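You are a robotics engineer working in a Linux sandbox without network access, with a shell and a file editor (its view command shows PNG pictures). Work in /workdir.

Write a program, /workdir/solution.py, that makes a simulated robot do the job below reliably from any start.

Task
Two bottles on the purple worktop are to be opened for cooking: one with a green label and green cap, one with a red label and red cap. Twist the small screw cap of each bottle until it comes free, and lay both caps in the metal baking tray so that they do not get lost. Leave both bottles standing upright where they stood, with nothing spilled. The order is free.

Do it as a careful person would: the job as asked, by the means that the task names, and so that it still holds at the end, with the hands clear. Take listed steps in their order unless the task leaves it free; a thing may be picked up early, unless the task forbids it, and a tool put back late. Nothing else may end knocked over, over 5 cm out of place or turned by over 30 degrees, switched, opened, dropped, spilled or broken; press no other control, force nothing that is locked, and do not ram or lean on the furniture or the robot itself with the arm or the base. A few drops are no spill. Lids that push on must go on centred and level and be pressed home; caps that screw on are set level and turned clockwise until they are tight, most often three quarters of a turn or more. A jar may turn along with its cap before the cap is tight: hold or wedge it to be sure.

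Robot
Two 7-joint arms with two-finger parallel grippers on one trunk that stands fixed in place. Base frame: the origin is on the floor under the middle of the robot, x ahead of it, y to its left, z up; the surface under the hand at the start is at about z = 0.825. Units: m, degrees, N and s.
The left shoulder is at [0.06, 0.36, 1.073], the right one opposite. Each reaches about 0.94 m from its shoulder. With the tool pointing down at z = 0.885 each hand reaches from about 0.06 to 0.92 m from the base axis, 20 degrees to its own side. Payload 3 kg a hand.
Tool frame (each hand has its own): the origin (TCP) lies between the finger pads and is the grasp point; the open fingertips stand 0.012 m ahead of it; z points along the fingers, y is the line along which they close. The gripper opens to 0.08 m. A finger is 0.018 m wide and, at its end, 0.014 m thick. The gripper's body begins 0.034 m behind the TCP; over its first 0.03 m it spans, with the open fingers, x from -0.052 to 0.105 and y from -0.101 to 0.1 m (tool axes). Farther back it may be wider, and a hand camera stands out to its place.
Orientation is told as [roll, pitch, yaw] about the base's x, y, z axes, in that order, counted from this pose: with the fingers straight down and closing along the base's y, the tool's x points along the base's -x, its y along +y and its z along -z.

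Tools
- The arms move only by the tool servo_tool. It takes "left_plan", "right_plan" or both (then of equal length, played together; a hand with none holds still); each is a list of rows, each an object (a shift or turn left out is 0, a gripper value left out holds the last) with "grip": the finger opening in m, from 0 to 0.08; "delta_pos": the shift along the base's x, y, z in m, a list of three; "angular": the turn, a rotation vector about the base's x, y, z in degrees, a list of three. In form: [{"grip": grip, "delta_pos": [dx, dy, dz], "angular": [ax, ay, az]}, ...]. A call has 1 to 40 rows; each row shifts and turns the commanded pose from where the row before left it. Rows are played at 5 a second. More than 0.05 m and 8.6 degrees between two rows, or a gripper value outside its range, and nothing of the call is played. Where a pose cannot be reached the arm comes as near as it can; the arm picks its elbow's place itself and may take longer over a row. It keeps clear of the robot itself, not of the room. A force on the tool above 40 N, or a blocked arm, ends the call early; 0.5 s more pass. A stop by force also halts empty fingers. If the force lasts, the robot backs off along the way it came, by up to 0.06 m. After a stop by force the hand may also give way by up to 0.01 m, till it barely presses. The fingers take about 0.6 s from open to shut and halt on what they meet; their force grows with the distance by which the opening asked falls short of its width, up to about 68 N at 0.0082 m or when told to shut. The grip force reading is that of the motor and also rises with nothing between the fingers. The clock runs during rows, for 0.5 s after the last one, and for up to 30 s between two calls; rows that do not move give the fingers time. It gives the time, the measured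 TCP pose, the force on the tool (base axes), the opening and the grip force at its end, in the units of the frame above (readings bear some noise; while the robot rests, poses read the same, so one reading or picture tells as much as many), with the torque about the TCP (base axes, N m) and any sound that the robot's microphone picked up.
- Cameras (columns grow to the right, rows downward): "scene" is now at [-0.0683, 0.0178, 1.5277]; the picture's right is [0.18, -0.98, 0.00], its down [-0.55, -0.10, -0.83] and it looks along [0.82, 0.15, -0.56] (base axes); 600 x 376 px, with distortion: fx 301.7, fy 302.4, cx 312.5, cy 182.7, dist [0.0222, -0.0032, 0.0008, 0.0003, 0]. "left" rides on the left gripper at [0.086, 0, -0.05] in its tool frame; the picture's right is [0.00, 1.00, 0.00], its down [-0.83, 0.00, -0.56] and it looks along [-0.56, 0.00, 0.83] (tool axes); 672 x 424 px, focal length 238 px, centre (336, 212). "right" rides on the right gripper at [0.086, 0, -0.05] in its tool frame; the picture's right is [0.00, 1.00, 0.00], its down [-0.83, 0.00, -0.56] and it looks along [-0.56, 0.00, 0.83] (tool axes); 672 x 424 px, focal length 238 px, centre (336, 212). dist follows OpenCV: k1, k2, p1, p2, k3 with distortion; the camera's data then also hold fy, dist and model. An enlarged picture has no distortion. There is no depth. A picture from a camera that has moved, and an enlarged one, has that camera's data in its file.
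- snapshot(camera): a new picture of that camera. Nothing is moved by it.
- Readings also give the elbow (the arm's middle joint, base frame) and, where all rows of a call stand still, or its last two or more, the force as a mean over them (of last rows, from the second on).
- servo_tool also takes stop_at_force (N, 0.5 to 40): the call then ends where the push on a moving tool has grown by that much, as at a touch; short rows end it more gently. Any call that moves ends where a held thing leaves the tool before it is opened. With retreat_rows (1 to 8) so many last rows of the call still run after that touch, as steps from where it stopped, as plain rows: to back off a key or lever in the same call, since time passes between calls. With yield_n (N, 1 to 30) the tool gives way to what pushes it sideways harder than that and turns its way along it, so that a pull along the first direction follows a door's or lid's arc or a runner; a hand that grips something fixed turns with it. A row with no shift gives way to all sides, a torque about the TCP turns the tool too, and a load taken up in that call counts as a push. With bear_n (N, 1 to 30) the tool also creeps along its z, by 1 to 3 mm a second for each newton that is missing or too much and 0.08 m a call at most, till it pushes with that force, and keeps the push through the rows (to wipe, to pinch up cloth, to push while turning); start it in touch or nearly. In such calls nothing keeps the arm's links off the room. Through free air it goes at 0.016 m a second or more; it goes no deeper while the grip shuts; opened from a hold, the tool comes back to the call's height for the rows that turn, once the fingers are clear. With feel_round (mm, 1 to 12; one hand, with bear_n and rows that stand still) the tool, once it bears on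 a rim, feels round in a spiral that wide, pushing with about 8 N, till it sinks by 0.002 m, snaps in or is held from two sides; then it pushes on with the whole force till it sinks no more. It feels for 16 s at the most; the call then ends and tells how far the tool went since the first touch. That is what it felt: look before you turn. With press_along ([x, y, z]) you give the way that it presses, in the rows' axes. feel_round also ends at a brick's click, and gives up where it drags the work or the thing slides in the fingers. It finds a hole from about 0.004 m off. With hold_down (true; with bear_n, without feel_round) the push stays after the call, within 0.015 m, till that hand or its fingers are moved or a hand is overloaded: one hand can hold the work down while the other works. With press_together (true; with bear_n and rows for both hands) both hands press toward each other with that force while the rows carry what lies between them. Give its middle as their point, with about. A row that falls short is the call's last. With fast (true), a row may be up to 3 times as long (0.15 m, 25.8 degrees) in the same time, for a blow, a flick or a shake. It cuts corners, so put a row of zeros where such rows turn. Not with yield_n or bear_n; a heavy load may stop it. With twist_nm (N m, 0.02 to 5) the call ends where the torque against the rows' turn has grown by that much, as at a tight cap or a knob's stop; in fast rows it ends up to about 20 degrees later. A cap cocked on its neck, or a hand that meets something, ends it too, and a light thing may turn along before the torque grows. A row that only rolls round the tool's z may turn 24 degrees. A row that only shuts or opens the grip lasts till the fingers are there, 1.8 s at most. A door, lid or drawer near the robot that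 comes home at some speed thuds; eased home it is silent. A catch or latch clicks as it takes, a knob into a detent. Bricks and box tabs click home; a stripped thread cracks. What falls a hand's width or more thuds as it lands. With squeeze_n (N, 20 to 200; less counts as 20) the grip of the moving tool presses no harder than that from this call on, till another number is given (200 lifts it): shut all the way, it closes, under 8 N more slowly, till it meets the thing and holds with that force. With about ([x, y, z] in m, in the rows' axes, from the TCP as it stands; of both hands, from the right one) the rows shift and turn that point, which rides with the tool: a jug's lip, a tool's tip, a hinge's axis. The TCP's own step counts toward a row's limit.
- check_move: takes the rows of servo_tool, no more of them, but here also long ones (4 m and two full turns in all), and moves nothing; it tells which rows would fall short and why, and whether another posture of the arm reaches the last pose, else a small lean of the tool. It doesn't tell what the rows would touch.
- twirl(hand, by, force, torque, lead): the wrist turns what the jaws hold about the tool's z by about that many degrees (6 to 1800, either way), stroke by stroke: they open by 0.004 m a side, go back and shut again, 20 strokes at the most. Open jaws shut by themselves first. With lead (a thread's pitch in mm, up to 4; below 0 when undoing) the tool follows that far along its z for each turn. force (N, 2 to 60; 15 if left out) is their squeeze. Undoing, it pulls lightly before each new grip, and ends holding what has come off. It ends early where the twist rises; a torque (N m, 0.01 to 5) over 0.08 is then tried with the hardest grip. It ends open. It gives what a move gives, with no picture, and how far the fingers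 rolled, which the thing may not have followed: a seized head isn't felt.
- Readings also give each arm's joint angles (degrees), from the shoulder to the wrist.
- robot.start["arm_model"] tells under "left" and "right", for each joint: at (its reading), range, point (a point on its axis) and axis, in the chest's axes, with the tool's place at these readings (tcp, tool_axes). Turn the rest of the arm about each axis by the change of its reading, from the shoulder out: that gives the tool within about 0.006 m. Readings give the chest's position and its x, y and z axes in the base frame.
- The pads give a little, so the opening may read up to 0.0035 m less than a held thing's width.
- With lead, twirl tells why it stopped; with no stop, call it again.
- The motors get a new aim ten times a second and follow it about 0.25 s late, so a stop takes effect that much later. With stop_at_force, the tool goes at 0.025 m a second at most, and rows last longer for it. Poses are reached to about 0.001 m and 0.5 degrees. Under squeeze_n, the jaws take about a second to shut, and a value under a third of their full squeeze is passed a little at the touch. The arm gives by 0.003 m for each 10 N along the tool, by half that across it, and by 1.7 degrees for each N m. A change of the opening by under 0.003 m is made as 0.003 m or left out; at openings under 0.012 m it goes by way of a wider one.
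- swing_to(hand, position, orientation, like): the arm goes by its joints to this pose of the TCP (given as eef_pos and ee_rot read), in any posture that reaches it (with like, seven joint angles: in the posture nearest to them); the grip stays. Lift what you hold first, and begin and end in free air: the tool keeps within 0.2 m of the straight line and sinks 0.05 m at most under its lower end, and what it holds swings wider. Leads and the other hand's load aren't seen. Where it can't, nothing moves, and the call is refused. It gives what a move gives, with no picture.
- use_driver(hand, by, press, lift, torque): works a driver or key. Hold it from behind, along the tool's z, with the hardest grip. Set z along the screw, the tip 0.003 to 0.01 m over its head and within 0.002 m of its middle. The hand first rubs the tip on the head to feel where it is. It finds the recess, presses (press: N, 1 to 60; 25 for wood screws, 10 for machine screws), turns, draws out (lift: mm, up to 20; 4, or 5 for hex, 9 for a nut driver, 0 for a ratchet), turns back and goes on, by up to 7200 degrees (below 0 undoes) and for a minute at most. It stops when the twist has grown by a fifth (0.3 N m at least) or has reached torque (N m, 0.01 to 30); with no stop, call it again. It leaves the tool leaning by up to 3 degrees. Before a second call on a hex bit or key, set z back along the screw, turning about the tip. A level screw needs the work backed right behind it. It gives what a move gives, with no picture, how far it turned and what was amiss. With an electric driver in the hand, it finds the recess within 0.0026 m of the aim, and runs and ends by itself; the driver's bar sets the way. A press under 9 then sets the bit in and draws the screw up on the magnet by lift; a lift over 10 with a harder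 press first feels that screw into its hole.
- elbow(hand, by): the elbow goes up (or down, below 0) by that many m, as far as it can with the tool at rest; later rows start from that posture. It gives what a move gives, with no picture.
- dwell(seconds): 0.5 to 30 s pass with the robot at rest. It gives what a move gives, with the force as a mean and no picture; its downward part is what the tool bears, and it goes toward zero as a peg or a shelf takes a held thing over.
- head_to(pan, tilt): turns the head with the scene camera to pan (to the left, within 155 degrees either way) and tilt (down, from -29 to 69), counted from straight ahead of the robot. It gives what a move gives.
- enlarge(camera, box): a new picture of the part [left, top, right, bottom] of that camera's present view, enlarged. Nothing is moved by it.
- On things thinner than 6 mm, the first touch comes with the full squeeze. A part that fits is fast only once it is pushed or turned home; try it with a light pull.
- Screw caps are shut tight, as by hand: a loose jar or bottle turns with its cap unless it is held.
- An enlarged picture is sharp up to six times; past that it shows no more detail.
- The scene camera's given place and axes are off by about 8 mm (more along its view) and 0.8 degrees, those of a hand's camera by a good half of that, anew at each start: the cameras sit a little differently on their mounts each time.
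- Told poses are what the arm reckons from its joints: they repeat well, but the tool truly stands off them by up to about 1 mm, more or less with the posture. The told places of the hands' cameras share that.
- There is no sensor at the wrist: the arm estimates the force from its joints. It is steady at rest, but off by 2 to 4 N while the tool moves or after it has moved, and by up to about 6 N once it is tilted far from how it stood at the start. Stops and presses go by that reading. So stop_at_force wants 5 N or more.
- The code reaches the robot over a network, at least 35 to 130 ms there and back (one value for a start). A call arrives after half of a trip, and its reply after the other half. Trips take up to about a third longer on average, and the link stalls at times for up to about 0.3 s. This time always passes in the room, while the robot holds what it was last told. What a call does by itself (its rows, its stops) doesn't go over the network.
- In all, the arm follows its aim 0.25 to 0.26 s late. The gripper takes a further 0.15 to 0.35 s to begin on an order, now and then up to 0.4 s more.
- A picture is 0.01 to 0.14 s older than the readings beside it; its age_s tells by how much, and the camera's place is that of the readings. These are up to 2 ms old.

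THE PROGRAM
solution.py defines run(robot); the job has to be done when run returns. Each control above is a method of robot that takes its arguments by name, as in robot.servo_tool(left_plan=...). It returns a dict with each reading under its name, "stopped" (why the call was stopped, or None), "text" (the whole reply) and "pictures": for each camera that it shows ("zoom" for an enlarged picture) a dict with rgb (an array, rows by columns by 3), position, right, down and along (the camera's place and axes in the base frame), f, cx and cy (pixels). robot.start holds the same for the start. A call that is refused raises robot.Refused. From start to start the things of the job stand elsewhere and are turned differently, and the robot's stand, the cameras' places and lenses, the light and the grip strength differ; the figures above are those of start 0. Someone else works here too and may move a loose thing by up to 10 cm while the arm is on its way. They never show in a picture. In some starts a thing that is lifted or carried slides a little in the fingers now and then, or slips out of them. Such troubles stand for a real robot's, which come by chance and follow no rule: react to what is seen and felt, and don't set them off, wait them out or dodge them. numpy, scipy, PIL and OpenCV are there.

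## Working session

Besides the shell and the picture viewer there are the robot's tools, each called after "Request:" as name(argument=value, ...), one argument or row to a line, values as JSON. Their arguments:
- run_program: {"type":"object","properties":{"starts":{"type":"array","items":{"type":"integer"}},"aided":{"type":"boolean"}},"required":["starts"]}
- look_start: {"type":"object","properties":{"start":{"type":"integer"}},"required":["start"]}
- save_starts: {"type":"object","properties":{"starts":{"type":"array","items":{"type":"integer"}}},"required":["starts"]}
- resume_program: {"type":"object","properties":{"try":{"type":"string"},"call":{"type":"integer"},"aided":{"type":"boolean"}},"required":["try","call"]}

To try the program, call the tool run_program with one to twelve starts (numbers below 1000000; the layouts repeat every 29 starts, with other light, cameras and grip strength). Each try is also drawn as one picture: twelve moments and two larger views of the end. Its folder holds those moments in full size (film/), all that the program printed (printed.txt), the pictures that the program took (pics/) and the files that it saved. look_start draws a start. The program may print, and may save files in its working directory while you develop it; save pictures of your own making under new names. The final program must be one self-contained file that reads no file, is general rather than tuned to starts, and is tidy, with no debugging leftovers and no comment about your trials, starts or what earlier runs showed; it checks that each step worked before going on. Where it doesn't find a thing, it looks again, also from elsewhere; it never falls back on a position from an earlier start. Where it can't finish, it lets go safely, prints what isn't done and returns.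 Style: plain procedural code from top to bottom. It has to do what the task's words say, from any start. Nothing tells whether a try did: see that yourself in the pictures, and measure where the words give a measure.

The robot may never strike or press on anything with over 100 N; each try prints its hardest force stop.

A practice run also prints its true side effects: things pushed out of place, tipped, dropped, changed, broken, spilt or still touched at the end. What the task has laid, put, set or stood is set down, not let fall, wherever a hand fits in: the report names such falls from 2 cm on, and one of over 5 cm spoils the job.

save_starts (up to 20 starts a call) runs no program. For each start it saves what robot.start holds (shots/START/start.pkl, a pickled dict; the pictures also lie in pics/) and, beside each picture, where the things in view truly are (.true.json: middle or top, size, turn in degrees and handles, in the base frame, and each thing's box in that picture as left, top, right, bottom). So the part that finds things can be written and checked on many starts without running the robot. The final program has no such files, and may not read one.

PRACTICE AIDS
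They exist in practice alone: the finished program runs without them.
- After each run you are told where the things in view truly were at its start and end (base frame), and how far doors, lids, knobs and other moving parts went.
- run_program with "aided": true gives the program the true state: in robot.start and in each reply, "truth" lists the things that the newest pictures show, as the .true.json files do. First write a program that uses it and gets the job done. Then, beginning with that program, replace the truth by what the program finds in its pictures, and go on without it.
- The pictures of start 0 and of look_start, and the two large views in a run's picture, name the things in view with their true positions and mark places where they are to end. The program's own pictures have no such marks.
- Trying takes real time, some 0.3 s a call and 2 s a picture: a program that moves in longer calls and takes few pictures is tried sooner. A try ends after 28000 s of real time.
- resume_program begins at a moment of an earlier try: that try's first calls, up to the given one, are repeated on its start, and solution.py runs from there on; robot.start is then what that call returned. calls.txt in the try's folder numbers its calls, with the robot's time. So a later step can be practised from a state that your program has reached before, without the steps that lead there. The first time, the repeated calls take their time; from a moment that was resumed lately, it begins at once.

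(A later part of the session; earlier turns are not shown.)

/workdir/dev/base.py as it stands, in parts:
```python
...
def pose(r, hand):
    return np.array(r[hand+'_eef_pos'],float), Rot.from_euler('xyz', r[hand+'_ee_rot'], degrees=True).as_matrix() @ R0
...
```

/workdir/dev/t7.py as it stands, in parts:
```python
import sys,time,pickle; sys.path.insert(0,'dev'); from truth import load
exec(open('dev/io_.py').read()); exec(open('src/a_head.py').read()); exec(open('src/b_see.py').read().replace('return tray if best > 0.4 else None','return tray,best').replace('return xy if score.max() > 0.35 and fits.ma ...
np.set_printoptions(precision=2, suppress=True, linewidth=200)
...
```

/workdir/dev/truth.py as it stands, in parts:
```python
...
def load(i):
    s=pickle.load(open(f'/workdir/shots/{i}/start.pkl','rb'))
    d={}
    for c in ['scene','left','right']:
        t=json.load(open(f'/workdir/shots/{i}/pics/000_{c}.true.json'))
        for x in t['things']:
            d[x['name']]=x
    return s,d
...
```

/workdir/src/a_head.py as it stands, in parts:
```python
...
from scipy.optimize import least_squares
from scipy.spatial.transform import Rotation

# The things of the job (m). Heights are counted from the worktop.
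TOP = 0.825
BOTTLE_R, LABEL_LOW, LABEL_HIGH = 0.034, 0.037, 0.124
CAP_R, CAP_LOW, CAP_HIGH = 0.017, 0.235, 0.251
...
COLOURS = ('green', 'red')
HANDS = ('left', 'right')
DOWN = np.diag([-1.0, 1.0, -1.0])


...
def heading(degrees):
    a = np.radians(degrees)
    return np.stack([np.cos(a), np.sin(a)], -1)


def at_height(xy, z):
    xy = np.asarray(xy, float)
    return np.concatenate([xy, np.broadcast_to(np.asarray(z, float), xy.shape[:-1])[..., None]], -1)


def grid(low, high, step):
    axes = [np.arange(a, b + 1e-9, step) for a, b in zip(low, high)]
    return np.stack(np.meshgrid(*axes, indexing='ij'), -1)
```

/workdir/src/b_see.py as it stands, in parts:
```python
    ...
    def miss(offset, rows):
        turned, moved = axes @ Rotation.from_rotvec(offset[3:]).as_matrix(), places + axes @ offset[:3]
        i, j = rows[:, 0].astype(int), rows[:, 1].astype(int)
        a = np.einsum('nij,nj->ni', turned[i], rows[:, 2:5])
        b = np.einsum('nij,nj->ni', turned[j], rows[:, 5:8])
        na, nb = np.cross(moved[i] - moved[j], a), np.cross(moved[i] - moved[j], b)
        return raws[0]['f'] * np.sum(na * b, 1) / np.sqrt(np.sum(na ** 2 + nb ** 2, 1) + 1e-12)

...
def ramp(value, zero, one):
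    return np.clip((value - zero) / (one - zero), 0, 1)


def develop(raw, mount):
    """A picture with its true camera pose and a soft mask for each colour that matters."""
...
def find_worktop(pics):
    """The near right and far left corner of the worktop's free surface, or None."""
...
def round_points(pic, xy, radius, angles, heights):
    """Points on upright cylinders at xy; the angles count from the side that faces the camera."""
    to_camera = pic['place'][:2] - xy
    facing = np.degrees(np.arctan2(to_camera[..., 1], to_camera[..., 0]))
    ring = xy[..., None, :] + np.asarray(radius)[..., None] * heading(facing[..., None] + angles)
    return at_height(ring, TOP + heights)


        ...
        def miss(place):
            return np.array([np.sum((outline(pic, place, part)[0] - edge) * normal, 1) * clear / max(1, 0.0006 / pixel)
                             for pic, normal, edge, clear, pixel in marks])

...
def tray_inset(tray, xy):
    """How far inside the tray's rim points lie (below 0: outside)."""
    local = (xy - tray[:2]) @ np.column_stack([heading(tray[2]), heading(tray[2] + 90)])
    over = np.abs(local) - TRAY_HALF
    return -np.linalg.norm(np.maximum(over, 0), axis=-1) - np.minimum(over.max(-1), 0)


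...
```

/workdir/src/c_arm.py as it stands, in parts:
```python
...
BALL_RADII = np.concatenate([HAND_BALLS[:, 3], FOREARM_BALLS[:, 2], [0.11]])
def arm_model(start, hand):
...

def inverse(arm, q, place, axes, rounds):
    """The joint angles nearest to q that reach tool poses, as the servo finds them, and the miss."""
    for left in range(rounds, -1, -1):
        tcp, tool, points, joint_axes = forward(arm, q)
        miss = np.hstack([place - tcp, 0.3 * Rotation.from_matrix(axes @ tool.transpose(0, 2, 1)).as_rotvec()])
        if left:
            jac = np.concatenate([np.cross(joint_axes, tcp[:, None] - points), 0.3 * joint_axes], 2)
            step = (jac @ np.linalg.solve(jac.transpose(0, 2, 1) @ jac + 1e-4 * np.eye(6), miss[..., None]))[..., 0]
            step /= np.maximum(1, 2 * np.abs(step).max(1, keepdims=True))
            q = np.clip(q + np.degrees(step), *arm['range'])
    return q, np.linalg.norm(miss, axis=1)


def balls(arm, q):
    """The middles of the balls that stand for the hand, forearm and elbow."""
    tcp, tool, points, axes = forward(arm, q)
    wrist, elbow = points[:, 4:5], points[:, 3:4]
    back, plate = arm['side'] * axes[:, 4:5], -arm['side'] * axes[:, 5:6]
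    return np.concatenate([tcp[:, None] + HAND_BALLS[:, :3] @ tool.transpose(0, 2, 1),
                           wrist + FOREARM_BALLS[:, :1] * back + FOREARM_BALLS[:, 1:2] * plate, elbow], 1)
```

View /workdir/dev/a.png

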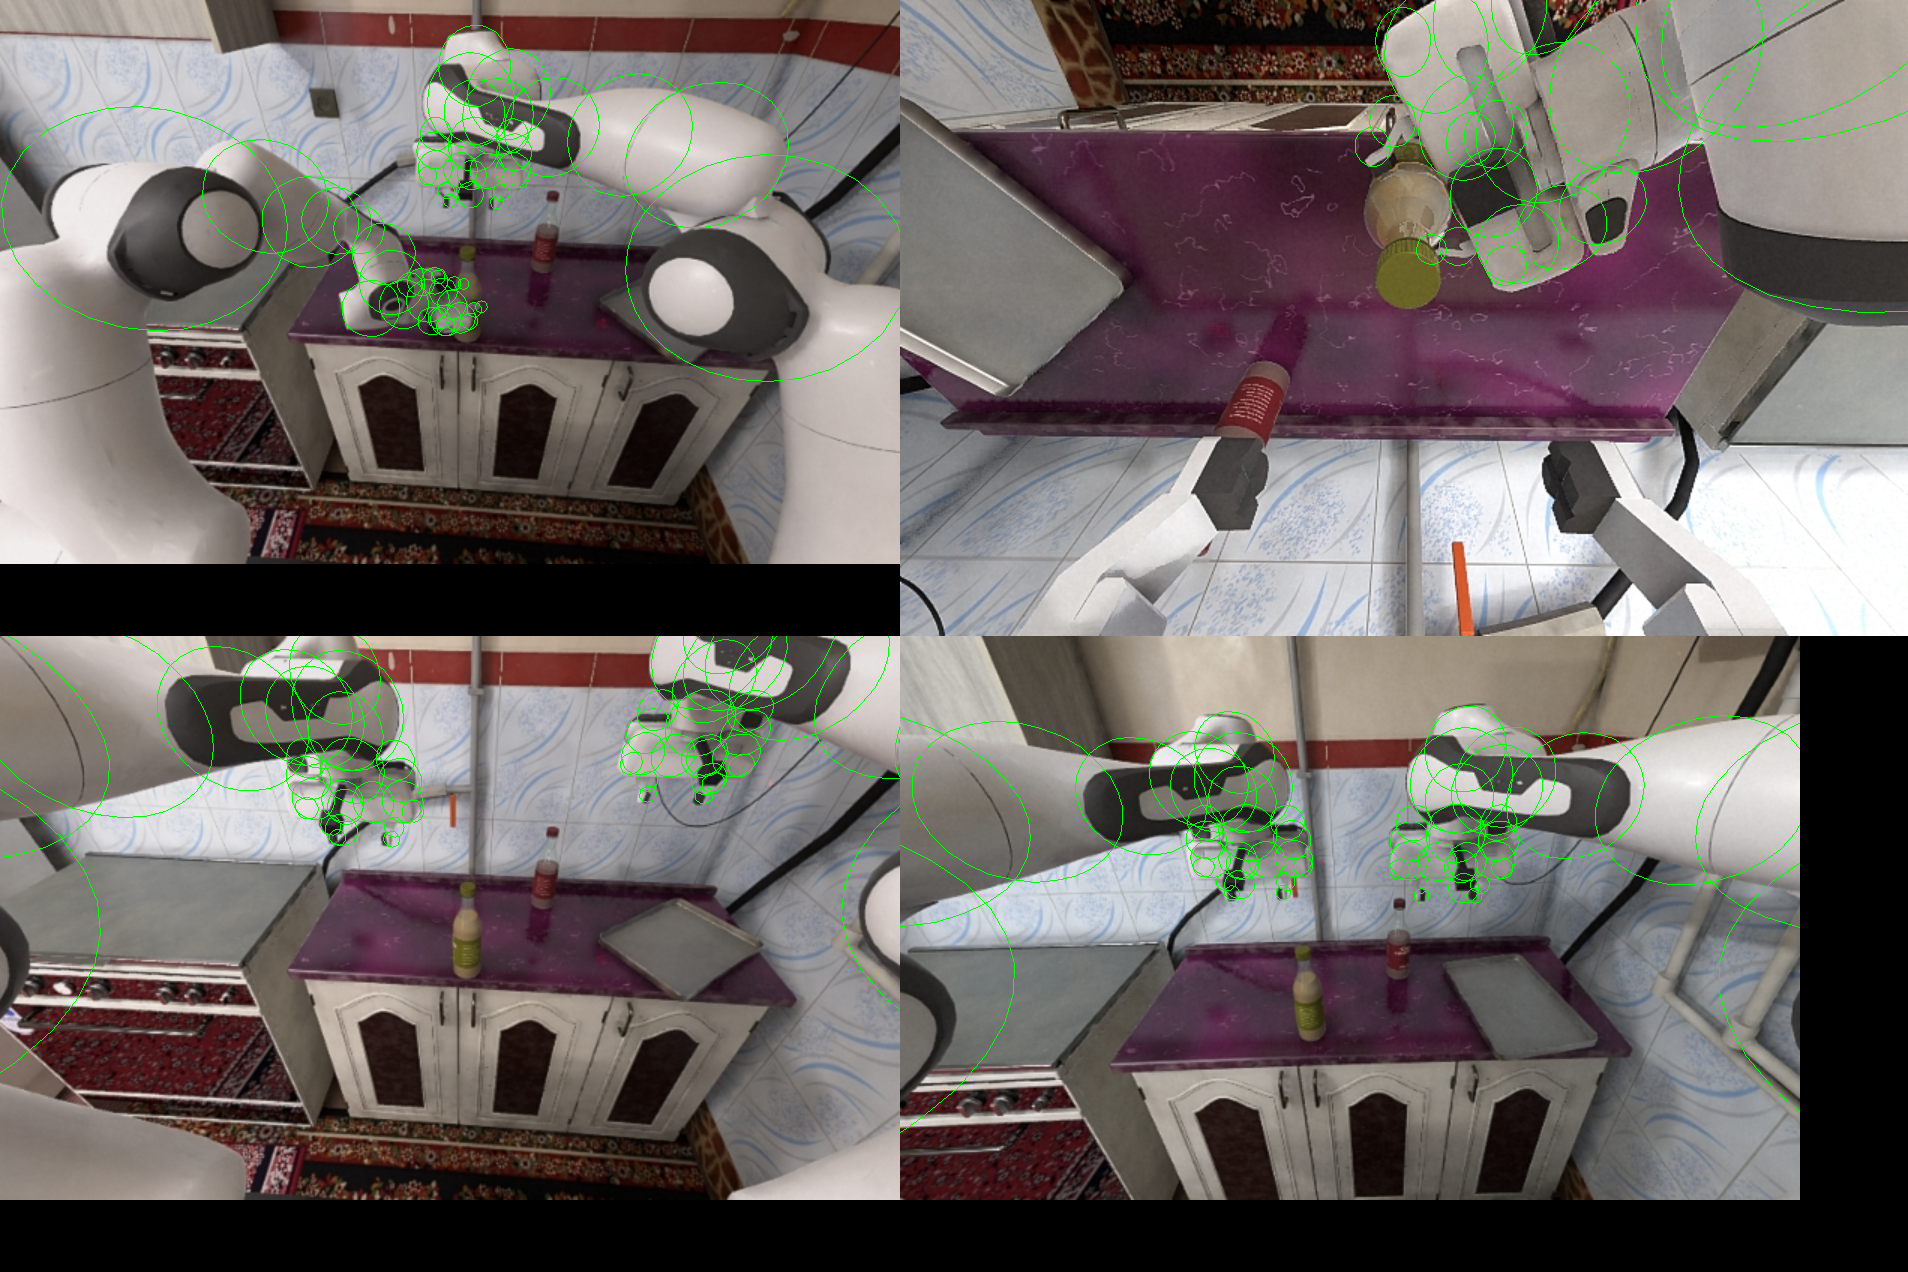

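```bash
cd /workdir; python3 - <<'E'
s=open('src/a_head.py').read()
s=s.replace("from scipy.spatial.transform import Rotation\n","from scipy.spatial.distance import cdist\nfrom scipy.spatial.transform import Rotation\n")
s=s.replace('''HANDS = ('left', 'right')
DOWN = np.diag([-1.0, 1.0, -1.0])
''','''
# Tool poses are [x, y, z, roll, pitch, yaw]. The right hand's views mirror the left hand's.
HANDS = ('left', 'right')
OTHER = {'green': 'red', 'red': 'green', 'left': 'right', 'right': 'left'}
MIRROR = {'left': np.ones(6), 'right': np.array([1, -1, 1, -1, 1, -1])}
LOOKOUT = np.array([0.44, 0.40, 1.28, 0, -18, -28])
SURVEY = np.array([[0.50, 0.36, 1.25, 0, 0, -45], [0.60, 0.30, 1.22, 0, 22, -10],
                   [0.52, 0.24, 1.25, 0, 0, 35], [0.48, 0.27, 1.22, -20, -12, 0], LOOKOUT])

# A bottle is held from the side, at the top of its straight part, with the hand camera below.
HOLD_Z, HOLD_PITCH, HOLD_SHORT = TOP + 0.131, -78, 0.004
STAND_OFF, CLEAR_Z, LIFT = 0.08, TOP + 0.415, 0.012
# A cap is held from above, with the fingertips level with its lower edge.
CAP_GRIP, CAP_TRAVEL_Z = 0.012, TOP + 0.32
''')
s=s.replace('''def at_height''','''def bearing(vector):
    return np.degrees(np.arctan2(vector[..., 1], vector[..., 0]))


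def length(vector):
    return np.linalg.norm(vector, axis=-1)


def at_height''')
open('src/a_head.py','w').write(s)
s=open('src/b_see.py').read()
s=s.replace('''    to_camera = pic['place'][:2] - xy
    facing = np.degrees(np.arctan2(to_camera[..., 1], to_camera[..., 0]))
''','''    facing = bearing(pic['place'][:2] - xy)
''')
open('src/b_see.py','w').write(s)
s=open('src/c_arm.py').read()
s=s.replace('''def inverse(arm, q, place, axes, rounds):
    """The joint angles nearest to q that reach tool poses, as the servo finds them, and the miss."""
''','''def rotation_of(pose):
    return Rotation.from_euler('xyz', pose[..., 3:], degrees=True)


def inverse(arm, q, poses, rounds):
    """The joint angles nearest to q that reach tool poses, as the servo finds them, and the miss."""
    place, axes = poses[:, :3], rotation_of(poses).as_matrix() * [-1, 1, -1]
''')
open('src/c_arm.py','w').write(s)
E
cat > src/d_plan.py <<'E'


def posture(cell, hand, poses):
    """Joint angles with the elbow up, for poses from above or from the side, and the miss."""
    arm = cell['arms'][hand]
    swing = -arm['side'] * bearing(poses[:, :2] - arm['point'][0, :2])
    q = np.where(poses[:, 4:5] < -45, [[-25.0, 0, 10, 110, 105, 50, -130]], [[0.0, -20, 0, 110, 0, 90, 0]])
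    q[:, 0] += swing
    return inverse(arm, q, poses, 14)


def hold_pose(stop, back=0.0, z=HOLD_Z):
    """The pose that holds a bottle at a stop (x, y, the hand's heading), or stands back from it."""
    place = at_height(stop[..., :2] - (HOLD_SHORT + back) * heading(stop[..., 2]), z)
    return np.concatenate([place, stop[..., 2:] * [0, 0, 1] + [0, HOLD_PITCH, 0]], -1)


def top_pose(xy, z, yaw):
    return np.concatenate([at_height(xy, z), np.asarray(yaw)[..., None] * [0, 0, 1]], -1)


# ---------------------------------------------------------------- planning

def tightness(room, least, plenty):
    """A cost: 0 with plenty of room, 1 with the least that will do, infinite with less."""
    return np.where(room < least, np.inf, ramp(room, plenty, least) ** 2)


def room_around(cell, middles, bottles, other_arm):
    """The smallest gap from an arm's balls to the bottles, the other arm and the kitchen."""
    (front, right), (back, left) = cell['worktop']
    x, y, z = np.moveaxis(middles, -1, 0)
    gaps = [back + 0.07 - x, y - right + 0.06,
            np.maximum(z - TOP - 0.005, left + 0.11 - y),  # the stove
            np.maximum.reduce([front + 0.2 - x, y - right - 0.18, TOP + 0.24 - z])]  # the hanging cord
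    gaps += [length(middles - at_height(np.broadcast_to(xy, x.shape + (2,)), np.minimum(z, TOP + 0.225))) - BOTTLE_R
             for xy in bottles]
    gaps.append((cdist(middles.reshape(-1, 3), other_arm) - BALL_RADII).min(1).reshape(x.shape) - 0.015)
    return (np.minimum.reduce(gaps) - BALL_RADII).min(1)


def rehearse(cell, hand, q, route, bottles, other_q=None):
    """Follow routes (lists of poses, one row a route) from postures q. Gives the end postures and costs."""
    arm, other = cell['arms'][hand], OTHER[hand]
    other_arm = balls(cell['arms'][other], (cell['lookout'][other] if other_q is None else other_q)[None])[0]
    q, cost = q.copy(), np.zeros(len(q))
    for a, b in zip(route, route[1:]):
        steps = np.ceil(np.maximum(length((b - a)[:, :3]) / 0.03, length((b - a)[:, 3:]) / 10) + 1e-6)
        for step in range(1, int(steps.max(initial=0)) + 1):
            on = np.flatnonzero((step <= steps) & np.isfinite(cost))
            if len(on):
                q[on], miss = inverse(arm, q[on], a[on] + (b - a)[on] * (step / steps[on, None]), 2)
                play = np.minimum(q[on] - arm['range'][0], arm['range'][1] - q[on]).min(1)
                play = np.where(miss < 0.001, np.minimum(play, q[on, 3] - 30), 0)  # 30: the elbow is straight
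                room = room_around(cell, balls(arm, q[on]), bottles, other_arm)
                cost[on] = np.maximum(cost[on], 0.5 * tightness(play, 5, 20) + tightness(room, 0.008, 0.05))
    return q, cost


def best_of(ways, count):
    """The cheapest of many ways, each with its stops, first and last posture and cost."""
    order = np.argsort(ways['cost'])[:count]
    return {key: value[order[np.isfinite(ways['cost'][order])]] for key, value in ways.items()}


def ways_in(cell, hand, spots, others):
    """Ways to come down beside a bottle at any of these spots and put the fingers round it."""
    arm = cell['arms'][hand]
    inward = -arm['side'] * np.arange(12, 90, 6)
    spots = np.repeat(spots, len(inward), 0)
    stops = at_height(spots, bearing(spots - arm['point'][0, :2]) + np.resize(inward, len(spots)))
    route = [hold_pose(stops, STAND_OFF, CLEAR_Z), hold_pose(stops, STAND_OFF), hold_pose(stops)]
    first, _ = posture(cell, hand, route[0])
    q, cost = rehearse(cell, hand, first, route[:1] + route, others)
    return best_of({'stops': stops[:, None], 'first': first, 'q': q, 'cost': cost}, None)


def foot_cost(cell, a, b, others):
    """The cost of the gap from a bottle carried from a to b to the tray and the other bottle."""
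    path = a + (b - a) * np.linspace(0, 1, 25)[:, None, None]
    gaps = np.minimum.reduce([-tray_inset(cell['tray'], path) - BOTTLE_R]
                             + [length(path - xy) - CAP_R - BOTTLE_R for xy in cell['loose'].values()]
                             + [length(path - xy) - 2 * BOTTLE_R for xy in others])
    squeeze = np.maximum(0.016 - np.minimum(gaps[0], gaps[-1]), 0)
    return tightness(gaps.min(0) + squeeze, 0.012, 0.04)


def ways_on(cell, hand, ways, spots, others, spot_cost=0.0, turn=None):
    """Ways that go on to carry the bottle to one of the spots; with turn, that far from its first grasp."""
    arm = cell['arms'][hand]
    way, spot, choice = np.indices((len(ways['q']), len(spots), 3)).reshape(3, -1)
    last = ways['stops'][way, -1]
    if turn is None:
        inward = bearing(spots[spot] - arm['point'][0, :2]) - arm['side'] * (12 + 20 * choice)
        yaw, extra = np.where(choice == 0, last[:, 2], inward), 0.0
    else:
        yaw, extra = ways['stops'][way, 0, 2] + turn + 10 * (choice - 1), 0.3 * np.abs(choice - 1)
    stops = at_height(spots[spot], yaw)
    far = length((stops - last)[:, :2]) + 0.002 * np.abs(yaw - last[:, 2])
    cost = (ways['cost'][way] + np.broadcast_to(spot_cost, len(spots))[spot] + extra + far + 0.1 * (far > 0.001)
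            + foot_cost(cell, last[:, :2], stops[:, :2], others))
    ways = best_of({'stops': np.concatenate([ways['stops'][way], stops[:, None]], 1),
                    'first': ways['first'][way], 'q': ways['q'][way], 'cost': cost}, 1200)
    route = [hold_pose(ways['stops'][:, k]) for k in (-2, -1)]
    q, cost = rehearse(cell, hand, ways['q'], route, others)
    return best_of(dict(ways, q=q, cost=ways['cost'] + cost), 150)


def way_out(stops, back=STAND_OFF):
    return [hold_pose(stops), hold_pose(stops, back), hold_pose(stops, back, CLEAR_Z)]


def free_spots(cell, step, others):
    """Spots on the worktop where a bottle can be set down."""
    spots = grid(cell['worktop'][0] + 0.06, cell['worktop'][1] - 0.07, step).reshape(-1, 2)
    gaps = [-tray_inset(cell['tray'], spots) - 0.07] + [length(spots - xy) - 0.12 for xy in others]
    return spots[np.minimum.reduce(gaps) > 0]


def work_spots(cell, others, also):
    """Spots where the right hand reaches a bottle's cap from above, and what each costs."""
    spots = np.vstack([free_spots(cell, 0.03, others), also])
    reach = length(spots - cell['arms']['right']['point'][0, :2])
    cost = 0.3 * tightness(-reach, -0.725, -0.66) + tightness(reach, 0.42, 0.5)
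    return spots[np.isfinite(cost)], cost[np.isfinite(cost)]


def plan_trip(cell, hand, colour, bottle, others, uncap, goal, goal_cost=0.0):
    """One hold of a bottle: perhaps to a work spot to be opened, then to a goal.

    The goal is 'home', 'stay' (at the work spot) or an array of spots to choose from.
    Gives a list of that one trip, or None.
    """
    ways = ways_in(cell, hand, bottle['at'][None], others)
    if uncap:
        spots, cost = work_spots(cell, others, [bottle['at'], bottle['home']])
        ways = ways_on(cell, hand, ways, spots, others, cost)
    if not isinstance(goal, str):
        ways = ways_on(cell, hand, ways, goal, others, goal_cost)
    elif goal == 'home':
        ways = ways_on(cell, hand, ways, bottle['home'][None], others, turn=-bottle['turned'])
    _, cost = rehearse(cell, hand, ways['q'], way_out(ways['stops'][:, -1]), others)
    ways = best_of(dict(ways, cost=ways['cost'] + cost), 1)
    if not len(ways['cost']):
        return None
    stops = ways['stops'][0]
    after = dict(bottle, at=stops[-1, :2], turned=bottle['turned'] + stops[-1, 2] - stops[0, 2],
                 capped=bottle['capped'] and not uncap)
    return [{'hand': hand, 'colour': colour, 'stops': stops, 'first': ways['first'][0], 'uncap': uncap,
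             'after': after, 'cost': 1.0 + ways['cost'][0]}]


def cost_of(trips):
    return np.inf if trips is None else sum(trip['cost'] for trip in trips)


def at_home(bottle):
    return length(bottle['at'] - bottle['home']) < 0.012


def plan_bottle(cell, colour, bottle, others, fetch=True):
    """Trips that leave one bottle open and at its place while the other stands still; or None."""
    if not bottle['capped']:
        if at_home(bottle):
            return []
        return min((plan_trip(cell, hand, colour, bottle, others, False, 'home') for hand in HANDS), key=cost_of)
    plans = [plan_trip(cell, 'left', colour, bottle, others, True, 'home')]
    if cost_of(plans[0]) > 3.5:
        openings = [plan_trip(cell, 'left', colour, bottle, others, True, 'stay')]
        if fetch:
            spots, cost = work_spots(cell, others, np.empty((0, 2)))
            handy = ways_in(cell, 'left', spots, others)
            takes = np.where(cdist(spots, handy['stops'][:, 0, :2]) < 1e-6, handy['cost'], np.inf)
            openings.append(plan_trip(cell, 'right', colour, bottle, others, False, spots,
                                      cost + 2 * takes.min(1, initial=np.inf)))
        for opening in filter(None, openings):
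            rest = plan_bottle(cell, colour, opening[0]['after'], others, False)
            plans.append(None if rest is None else opening + rest)
    return min(plans, key=cost_of)


def plan_both(cell, bottles, first):
    """Trips that finish one bottle and then the other; or None."""
    second = OTHER[first]
    early = plan_bottle(cell, first, bottles[first], [bottles[second]['at']])
    late = None if early is None else plan_bottle(cell, second, bottles[second], [bottles[first]['home']])
    return None if late is None else early + late


def plan_job(cell):
    """Trips that finish the job. Where one bottle hinders work on the other, it is set aside first."""
    bottles = cell['bottles']
    plans = [plan_both(cell, bottles, first) for first in COLOURS]
    for first in COLOURS:
        needed, aside = bottles[first], OTHER[first]
        alone = plan_bottle(cell, first, needed, []) if min(map(cost_of, plans)) > 6 else None
        if not alone or min(map(cost_of, plans)) < cost_of(alone) + 4:
            continue
        stops = np.vstack([np.linspace(a, b, 6) for trip in alone for a, b in zip(trip['stops'], trip['stops'][1:])])
        swept = np.vstack([hold_pose(stops, back)[:, :2] for back in (0, 0.1, 0.2, 0.3)])
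        spots = free_spots(cell, 0.05, [needed['at']])
        cost = tightness(cdist(spots, swept).min(1), 0.16, 0.28)
        for hand in HANDS:
            opening = plan_trip(cell, hand, aside, bottles[aside], [needed['at']], False, spots, cost)
            rest = opening and plan_both(cell, dict(bottles, **{aside: opening[0]['after']}), first)
            plans.append(opening + rest if rest else None)
    return min(plans, key=cost_of)
E
cat > dev/t10.py <<'E'
import sys,time,pickle; sys.path.insert(0,'dev'); from truth import load
for f in 'a_head b_see c_arm d_plan'.split(): exec(open(f'src/{f}.py').read())
np.set_printoptions(precision=2, suppress=True, linewidth=200)
def mk(st):
    s,d=load(st)
    M={'offset':np.zeros(6),'cast':np.ones(3)}
    wt=find_worktop([develop(s['pictures'][c],M) for c in ('left','right','scene')])
    fx=round(wt[0,0]/0.05)*0.05; yl=round(wt[1,1]/0.05)*0.05
    cell={'arms':{h:arm_model(s,h) for h in HANDS},'worktop':np.array([[fx,yl-1.23],[fx+0.45,yl]]),'loose':{},
      'tray':np.array([*d['baking tray']['centre'][:2],d['baking tray']['yaw']]),
      'bottles':{c:{'at':np.array(d[n]['centre'][:2]),'home':np.array(d[n]['centre'][:2]),'turned':0.,'capped':True} for c,n in zip(COLOURS,('verjuice bottle','vinegar bottle'))}}
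    cell['lookout']={h:posture(cell,h,(LOOKOUT*MIRROR[h])[None])[0][0] for h in HANDS}
    return cell
def show(p):
    return 'NONE' if p is None else f'{cost_of(p):.1f} '+' '.join(f"{t['hand'][0].upper()}:{t['colour'][0]}{'*' if t['uncap'] else ''}({t['cost']:.1f},az{t['stops'][0,2]:.0f},d{length(np.diff(t['stops'][:,:2],axis=0)).sum():.2f})" for t in p)
if __name__=='__main__':
  for st in range(29):
    cell=mk(st); t=time.time(); p=plan_job(cell)
    if st==0: print(cell['lookout'], p[0]['first'])
    print(st,cell['worktop'][0],show(p),f'{time.time()-t:.1f}s',flush=True)
E
OMP_NUM_THREADS=1 python3 dev/t10.py
```

```text
{'left': array([  0.32, -40.11,  -7.86, 129.09,   5.15,  75.86, -34.97]), 'right': array([  0.35, -40.12,  -7.85, 129.09,   5.15,  75.86, -34.94])} [ -38.33    6.16    6.01  104.72   71.34  102.02 -114.64]
0 [ 0.5  -0.68] 4.8 L:g*(1.8,az-76,d0.58) L:r*(3.0,az-38,d0.51) 0.7s
1 [ 0.5  -0.63] 4.5 L:g*(3.4,az-78,d0.82) L:r*(1.0,az-82,d0.00) 1.1s
2 [ 0.5  -0.63] 5.7 L:g*(1.8,az-83,d0.50) R:r(1.5,az78,d0.21) L:r*(1.1,az-50,d0.00) R:r(1.3,az74,d0.21) 1.3s
3 [ 0.55 -0.68] 5.3 L:g*(1.5,az-91,d0.29) R:r(1.4,az76,d0.26) L:r*(1.0,az-57,d0.00) R:r(1.4,az74,d0.26) 1.8s
4 [ 0.5  -0.68] 3.3 L:g*(1.8,az-52,d0.53) L:r*(1.6,az-52,d0.31) 1.3s
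5 [ 0.55 -0.68] 3.2 L:g*(1.8,az-51,d0.53) L:r*(1.4,az-52,d0.16) 0.8s
6 [ 0.55 -0.63] 5.3 L:g*(1.4,az-106,d0.15) R:r(1.4,az48,d0.26) L:r*(1.1,az-64,d0.00) R:r(1.4,az45,d0.26) 1.6s
7 [ 0.6  -0.73] 6.5 L:g(1.3,az-59,d0.24) R:r(1.3,az54,d0.23) L:r*(1.0,az-59,d0.00) R:r(1.3,az42,d0.23) L:g*(1.5,az-70,d0.24) 5.4s
8 [ 0.55 -0.73] 5.1 L:g*(1.8,az-53,d0.55) R:r(1.2,az29,d0.07) L:r*(1.0,az-63,d0.00) R:r(1.2,az31,d0.07) 2.9s
9 [ 0.55 -0.73] 3.0 L:g*(1.0,az-85,d0.00) L:r*(2.0,az-77,d0.54) 0.7s
10 [ 0.55 -0.68] 4.9 L:r(1.4,az-83,d0.31) L:g*(2.0,az-67,d0.80) L:r*(1.4,az-99,d0.31) 2.7s
11 [ 0.5  -0.73] 3.3 L:g*(2.1,az-59,d0.04) L:r*(1.3,az-111,d0.00) 0.7s
12 [ 0.55 -0.68] 3.5 L:g*(1.9,az-54,d0.69) L:r*(1.6,az-55,d0.34) 1.5s
13 [ 0.55 -0.68] 5.2 R:g(1.4,az75,d0.25) L:g*(1.0,az-57,d0.00) R:g(1.4,az50,d0.25) L:r*(1.5,az-101,d0.30) 1.8s
14 [ 0.55 -0.68] 4.2 L:g*(1.4,az-58,d0.21) L:r*(2.7,az-52,d0.00) 0.5s
15 [ 0.55 -0.63] 3.5 L:g*(1.0,az-87,d0.00) L:r*(2.5,az-99,d0.32) 0.5s
16 [ 0.5  -0.68] 4.9 L:g*(1.5,az-86,d0.22) R:r(1.2,az64,d0.10) L:r*(1.0,az-63,d0.00) R:r(1.2,az62,d0.10) 1.2s
17 [ 0.6  -0.68] 4.8 L:g(1.6,az-65,d0.48) L:r*(1.7,az-59,d0.37) L:g*(1.6,az-65,d0.48) 3.7s
18 [ 0.5  -0.63] 3.5 L:g*(1.0,az-64,d0.00) L:r*(2.4,az-128,d0.00) 0.8s
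19 [ 0.6  -0.73] 6.1 R:r(1.5,az62,d0.31) L:g*(1.7,az-85,d0.52) R:r(1.4,az61,d0.25) L:r*(1.4,az-52,d0.13) 1.8s
20 [ 0.55 -0.68] 5.7 L:g*(1.8,az-81,d0.62) R:r(1.4,az54,d0.25) L:r*(1.0,az-69,d0.00) R:r(1.4,az54,d0.25) 1.9s
21 [ 0.55 -0.68] 5.1 L:r(1.4,az-57,d0.30) L:g*(2.0,az-56,d0.81) L:r*(1.6,az-58,d0.38) 4.5s
22 [ 0.55 -0.68] 2.6 L:g*(1.6,az-53,d0.40) L:r*(1.0,az-90,d0.00) 0.9s
23 [ 0.55 -0.68] 5.9 L:r*(1.5,az-52,d0.13) R:g(1.8,az105,d0.31) L:g*(1.0,az-64,d0.00) R:g(1.7,az64,d0.31) 1.8s
24 [ 0.55 -0.73] 4.7 L:g*(1.1,az-104,d0.00) L:r*(3.5,az-99,d0.22) 2.4s
25 [ 0.6  -0.68] 5.1 L:g(1.5,az-47,d0.39) L:r*(1.7,az-59,d0.44) L:g*(1.9,az-41,d0.62) 1.8s
26 [ 0.55 -0.73] 6.2 L:g(1.7,az-68,d0.59) L:r*(1.5,az-68,d0.10) R:r(1.2,az42,d0.10) L:g*(1.8,az-69,d0.59) 10.5s
27 [ 0.5  -0.68] 2.6 L:g*(1.0,az-75,d0.00) L:r*(1.6,az-69,d0.23) 1.1s
28 [ 0.6  -0.63] 5.0 L:r*(1.4,az-77,d0.10) R:g(1.3,az53,d0.18) L:g*(1.0,az-66,d0.00) R:g(1.3,az48,d0.18) 1.4s
```

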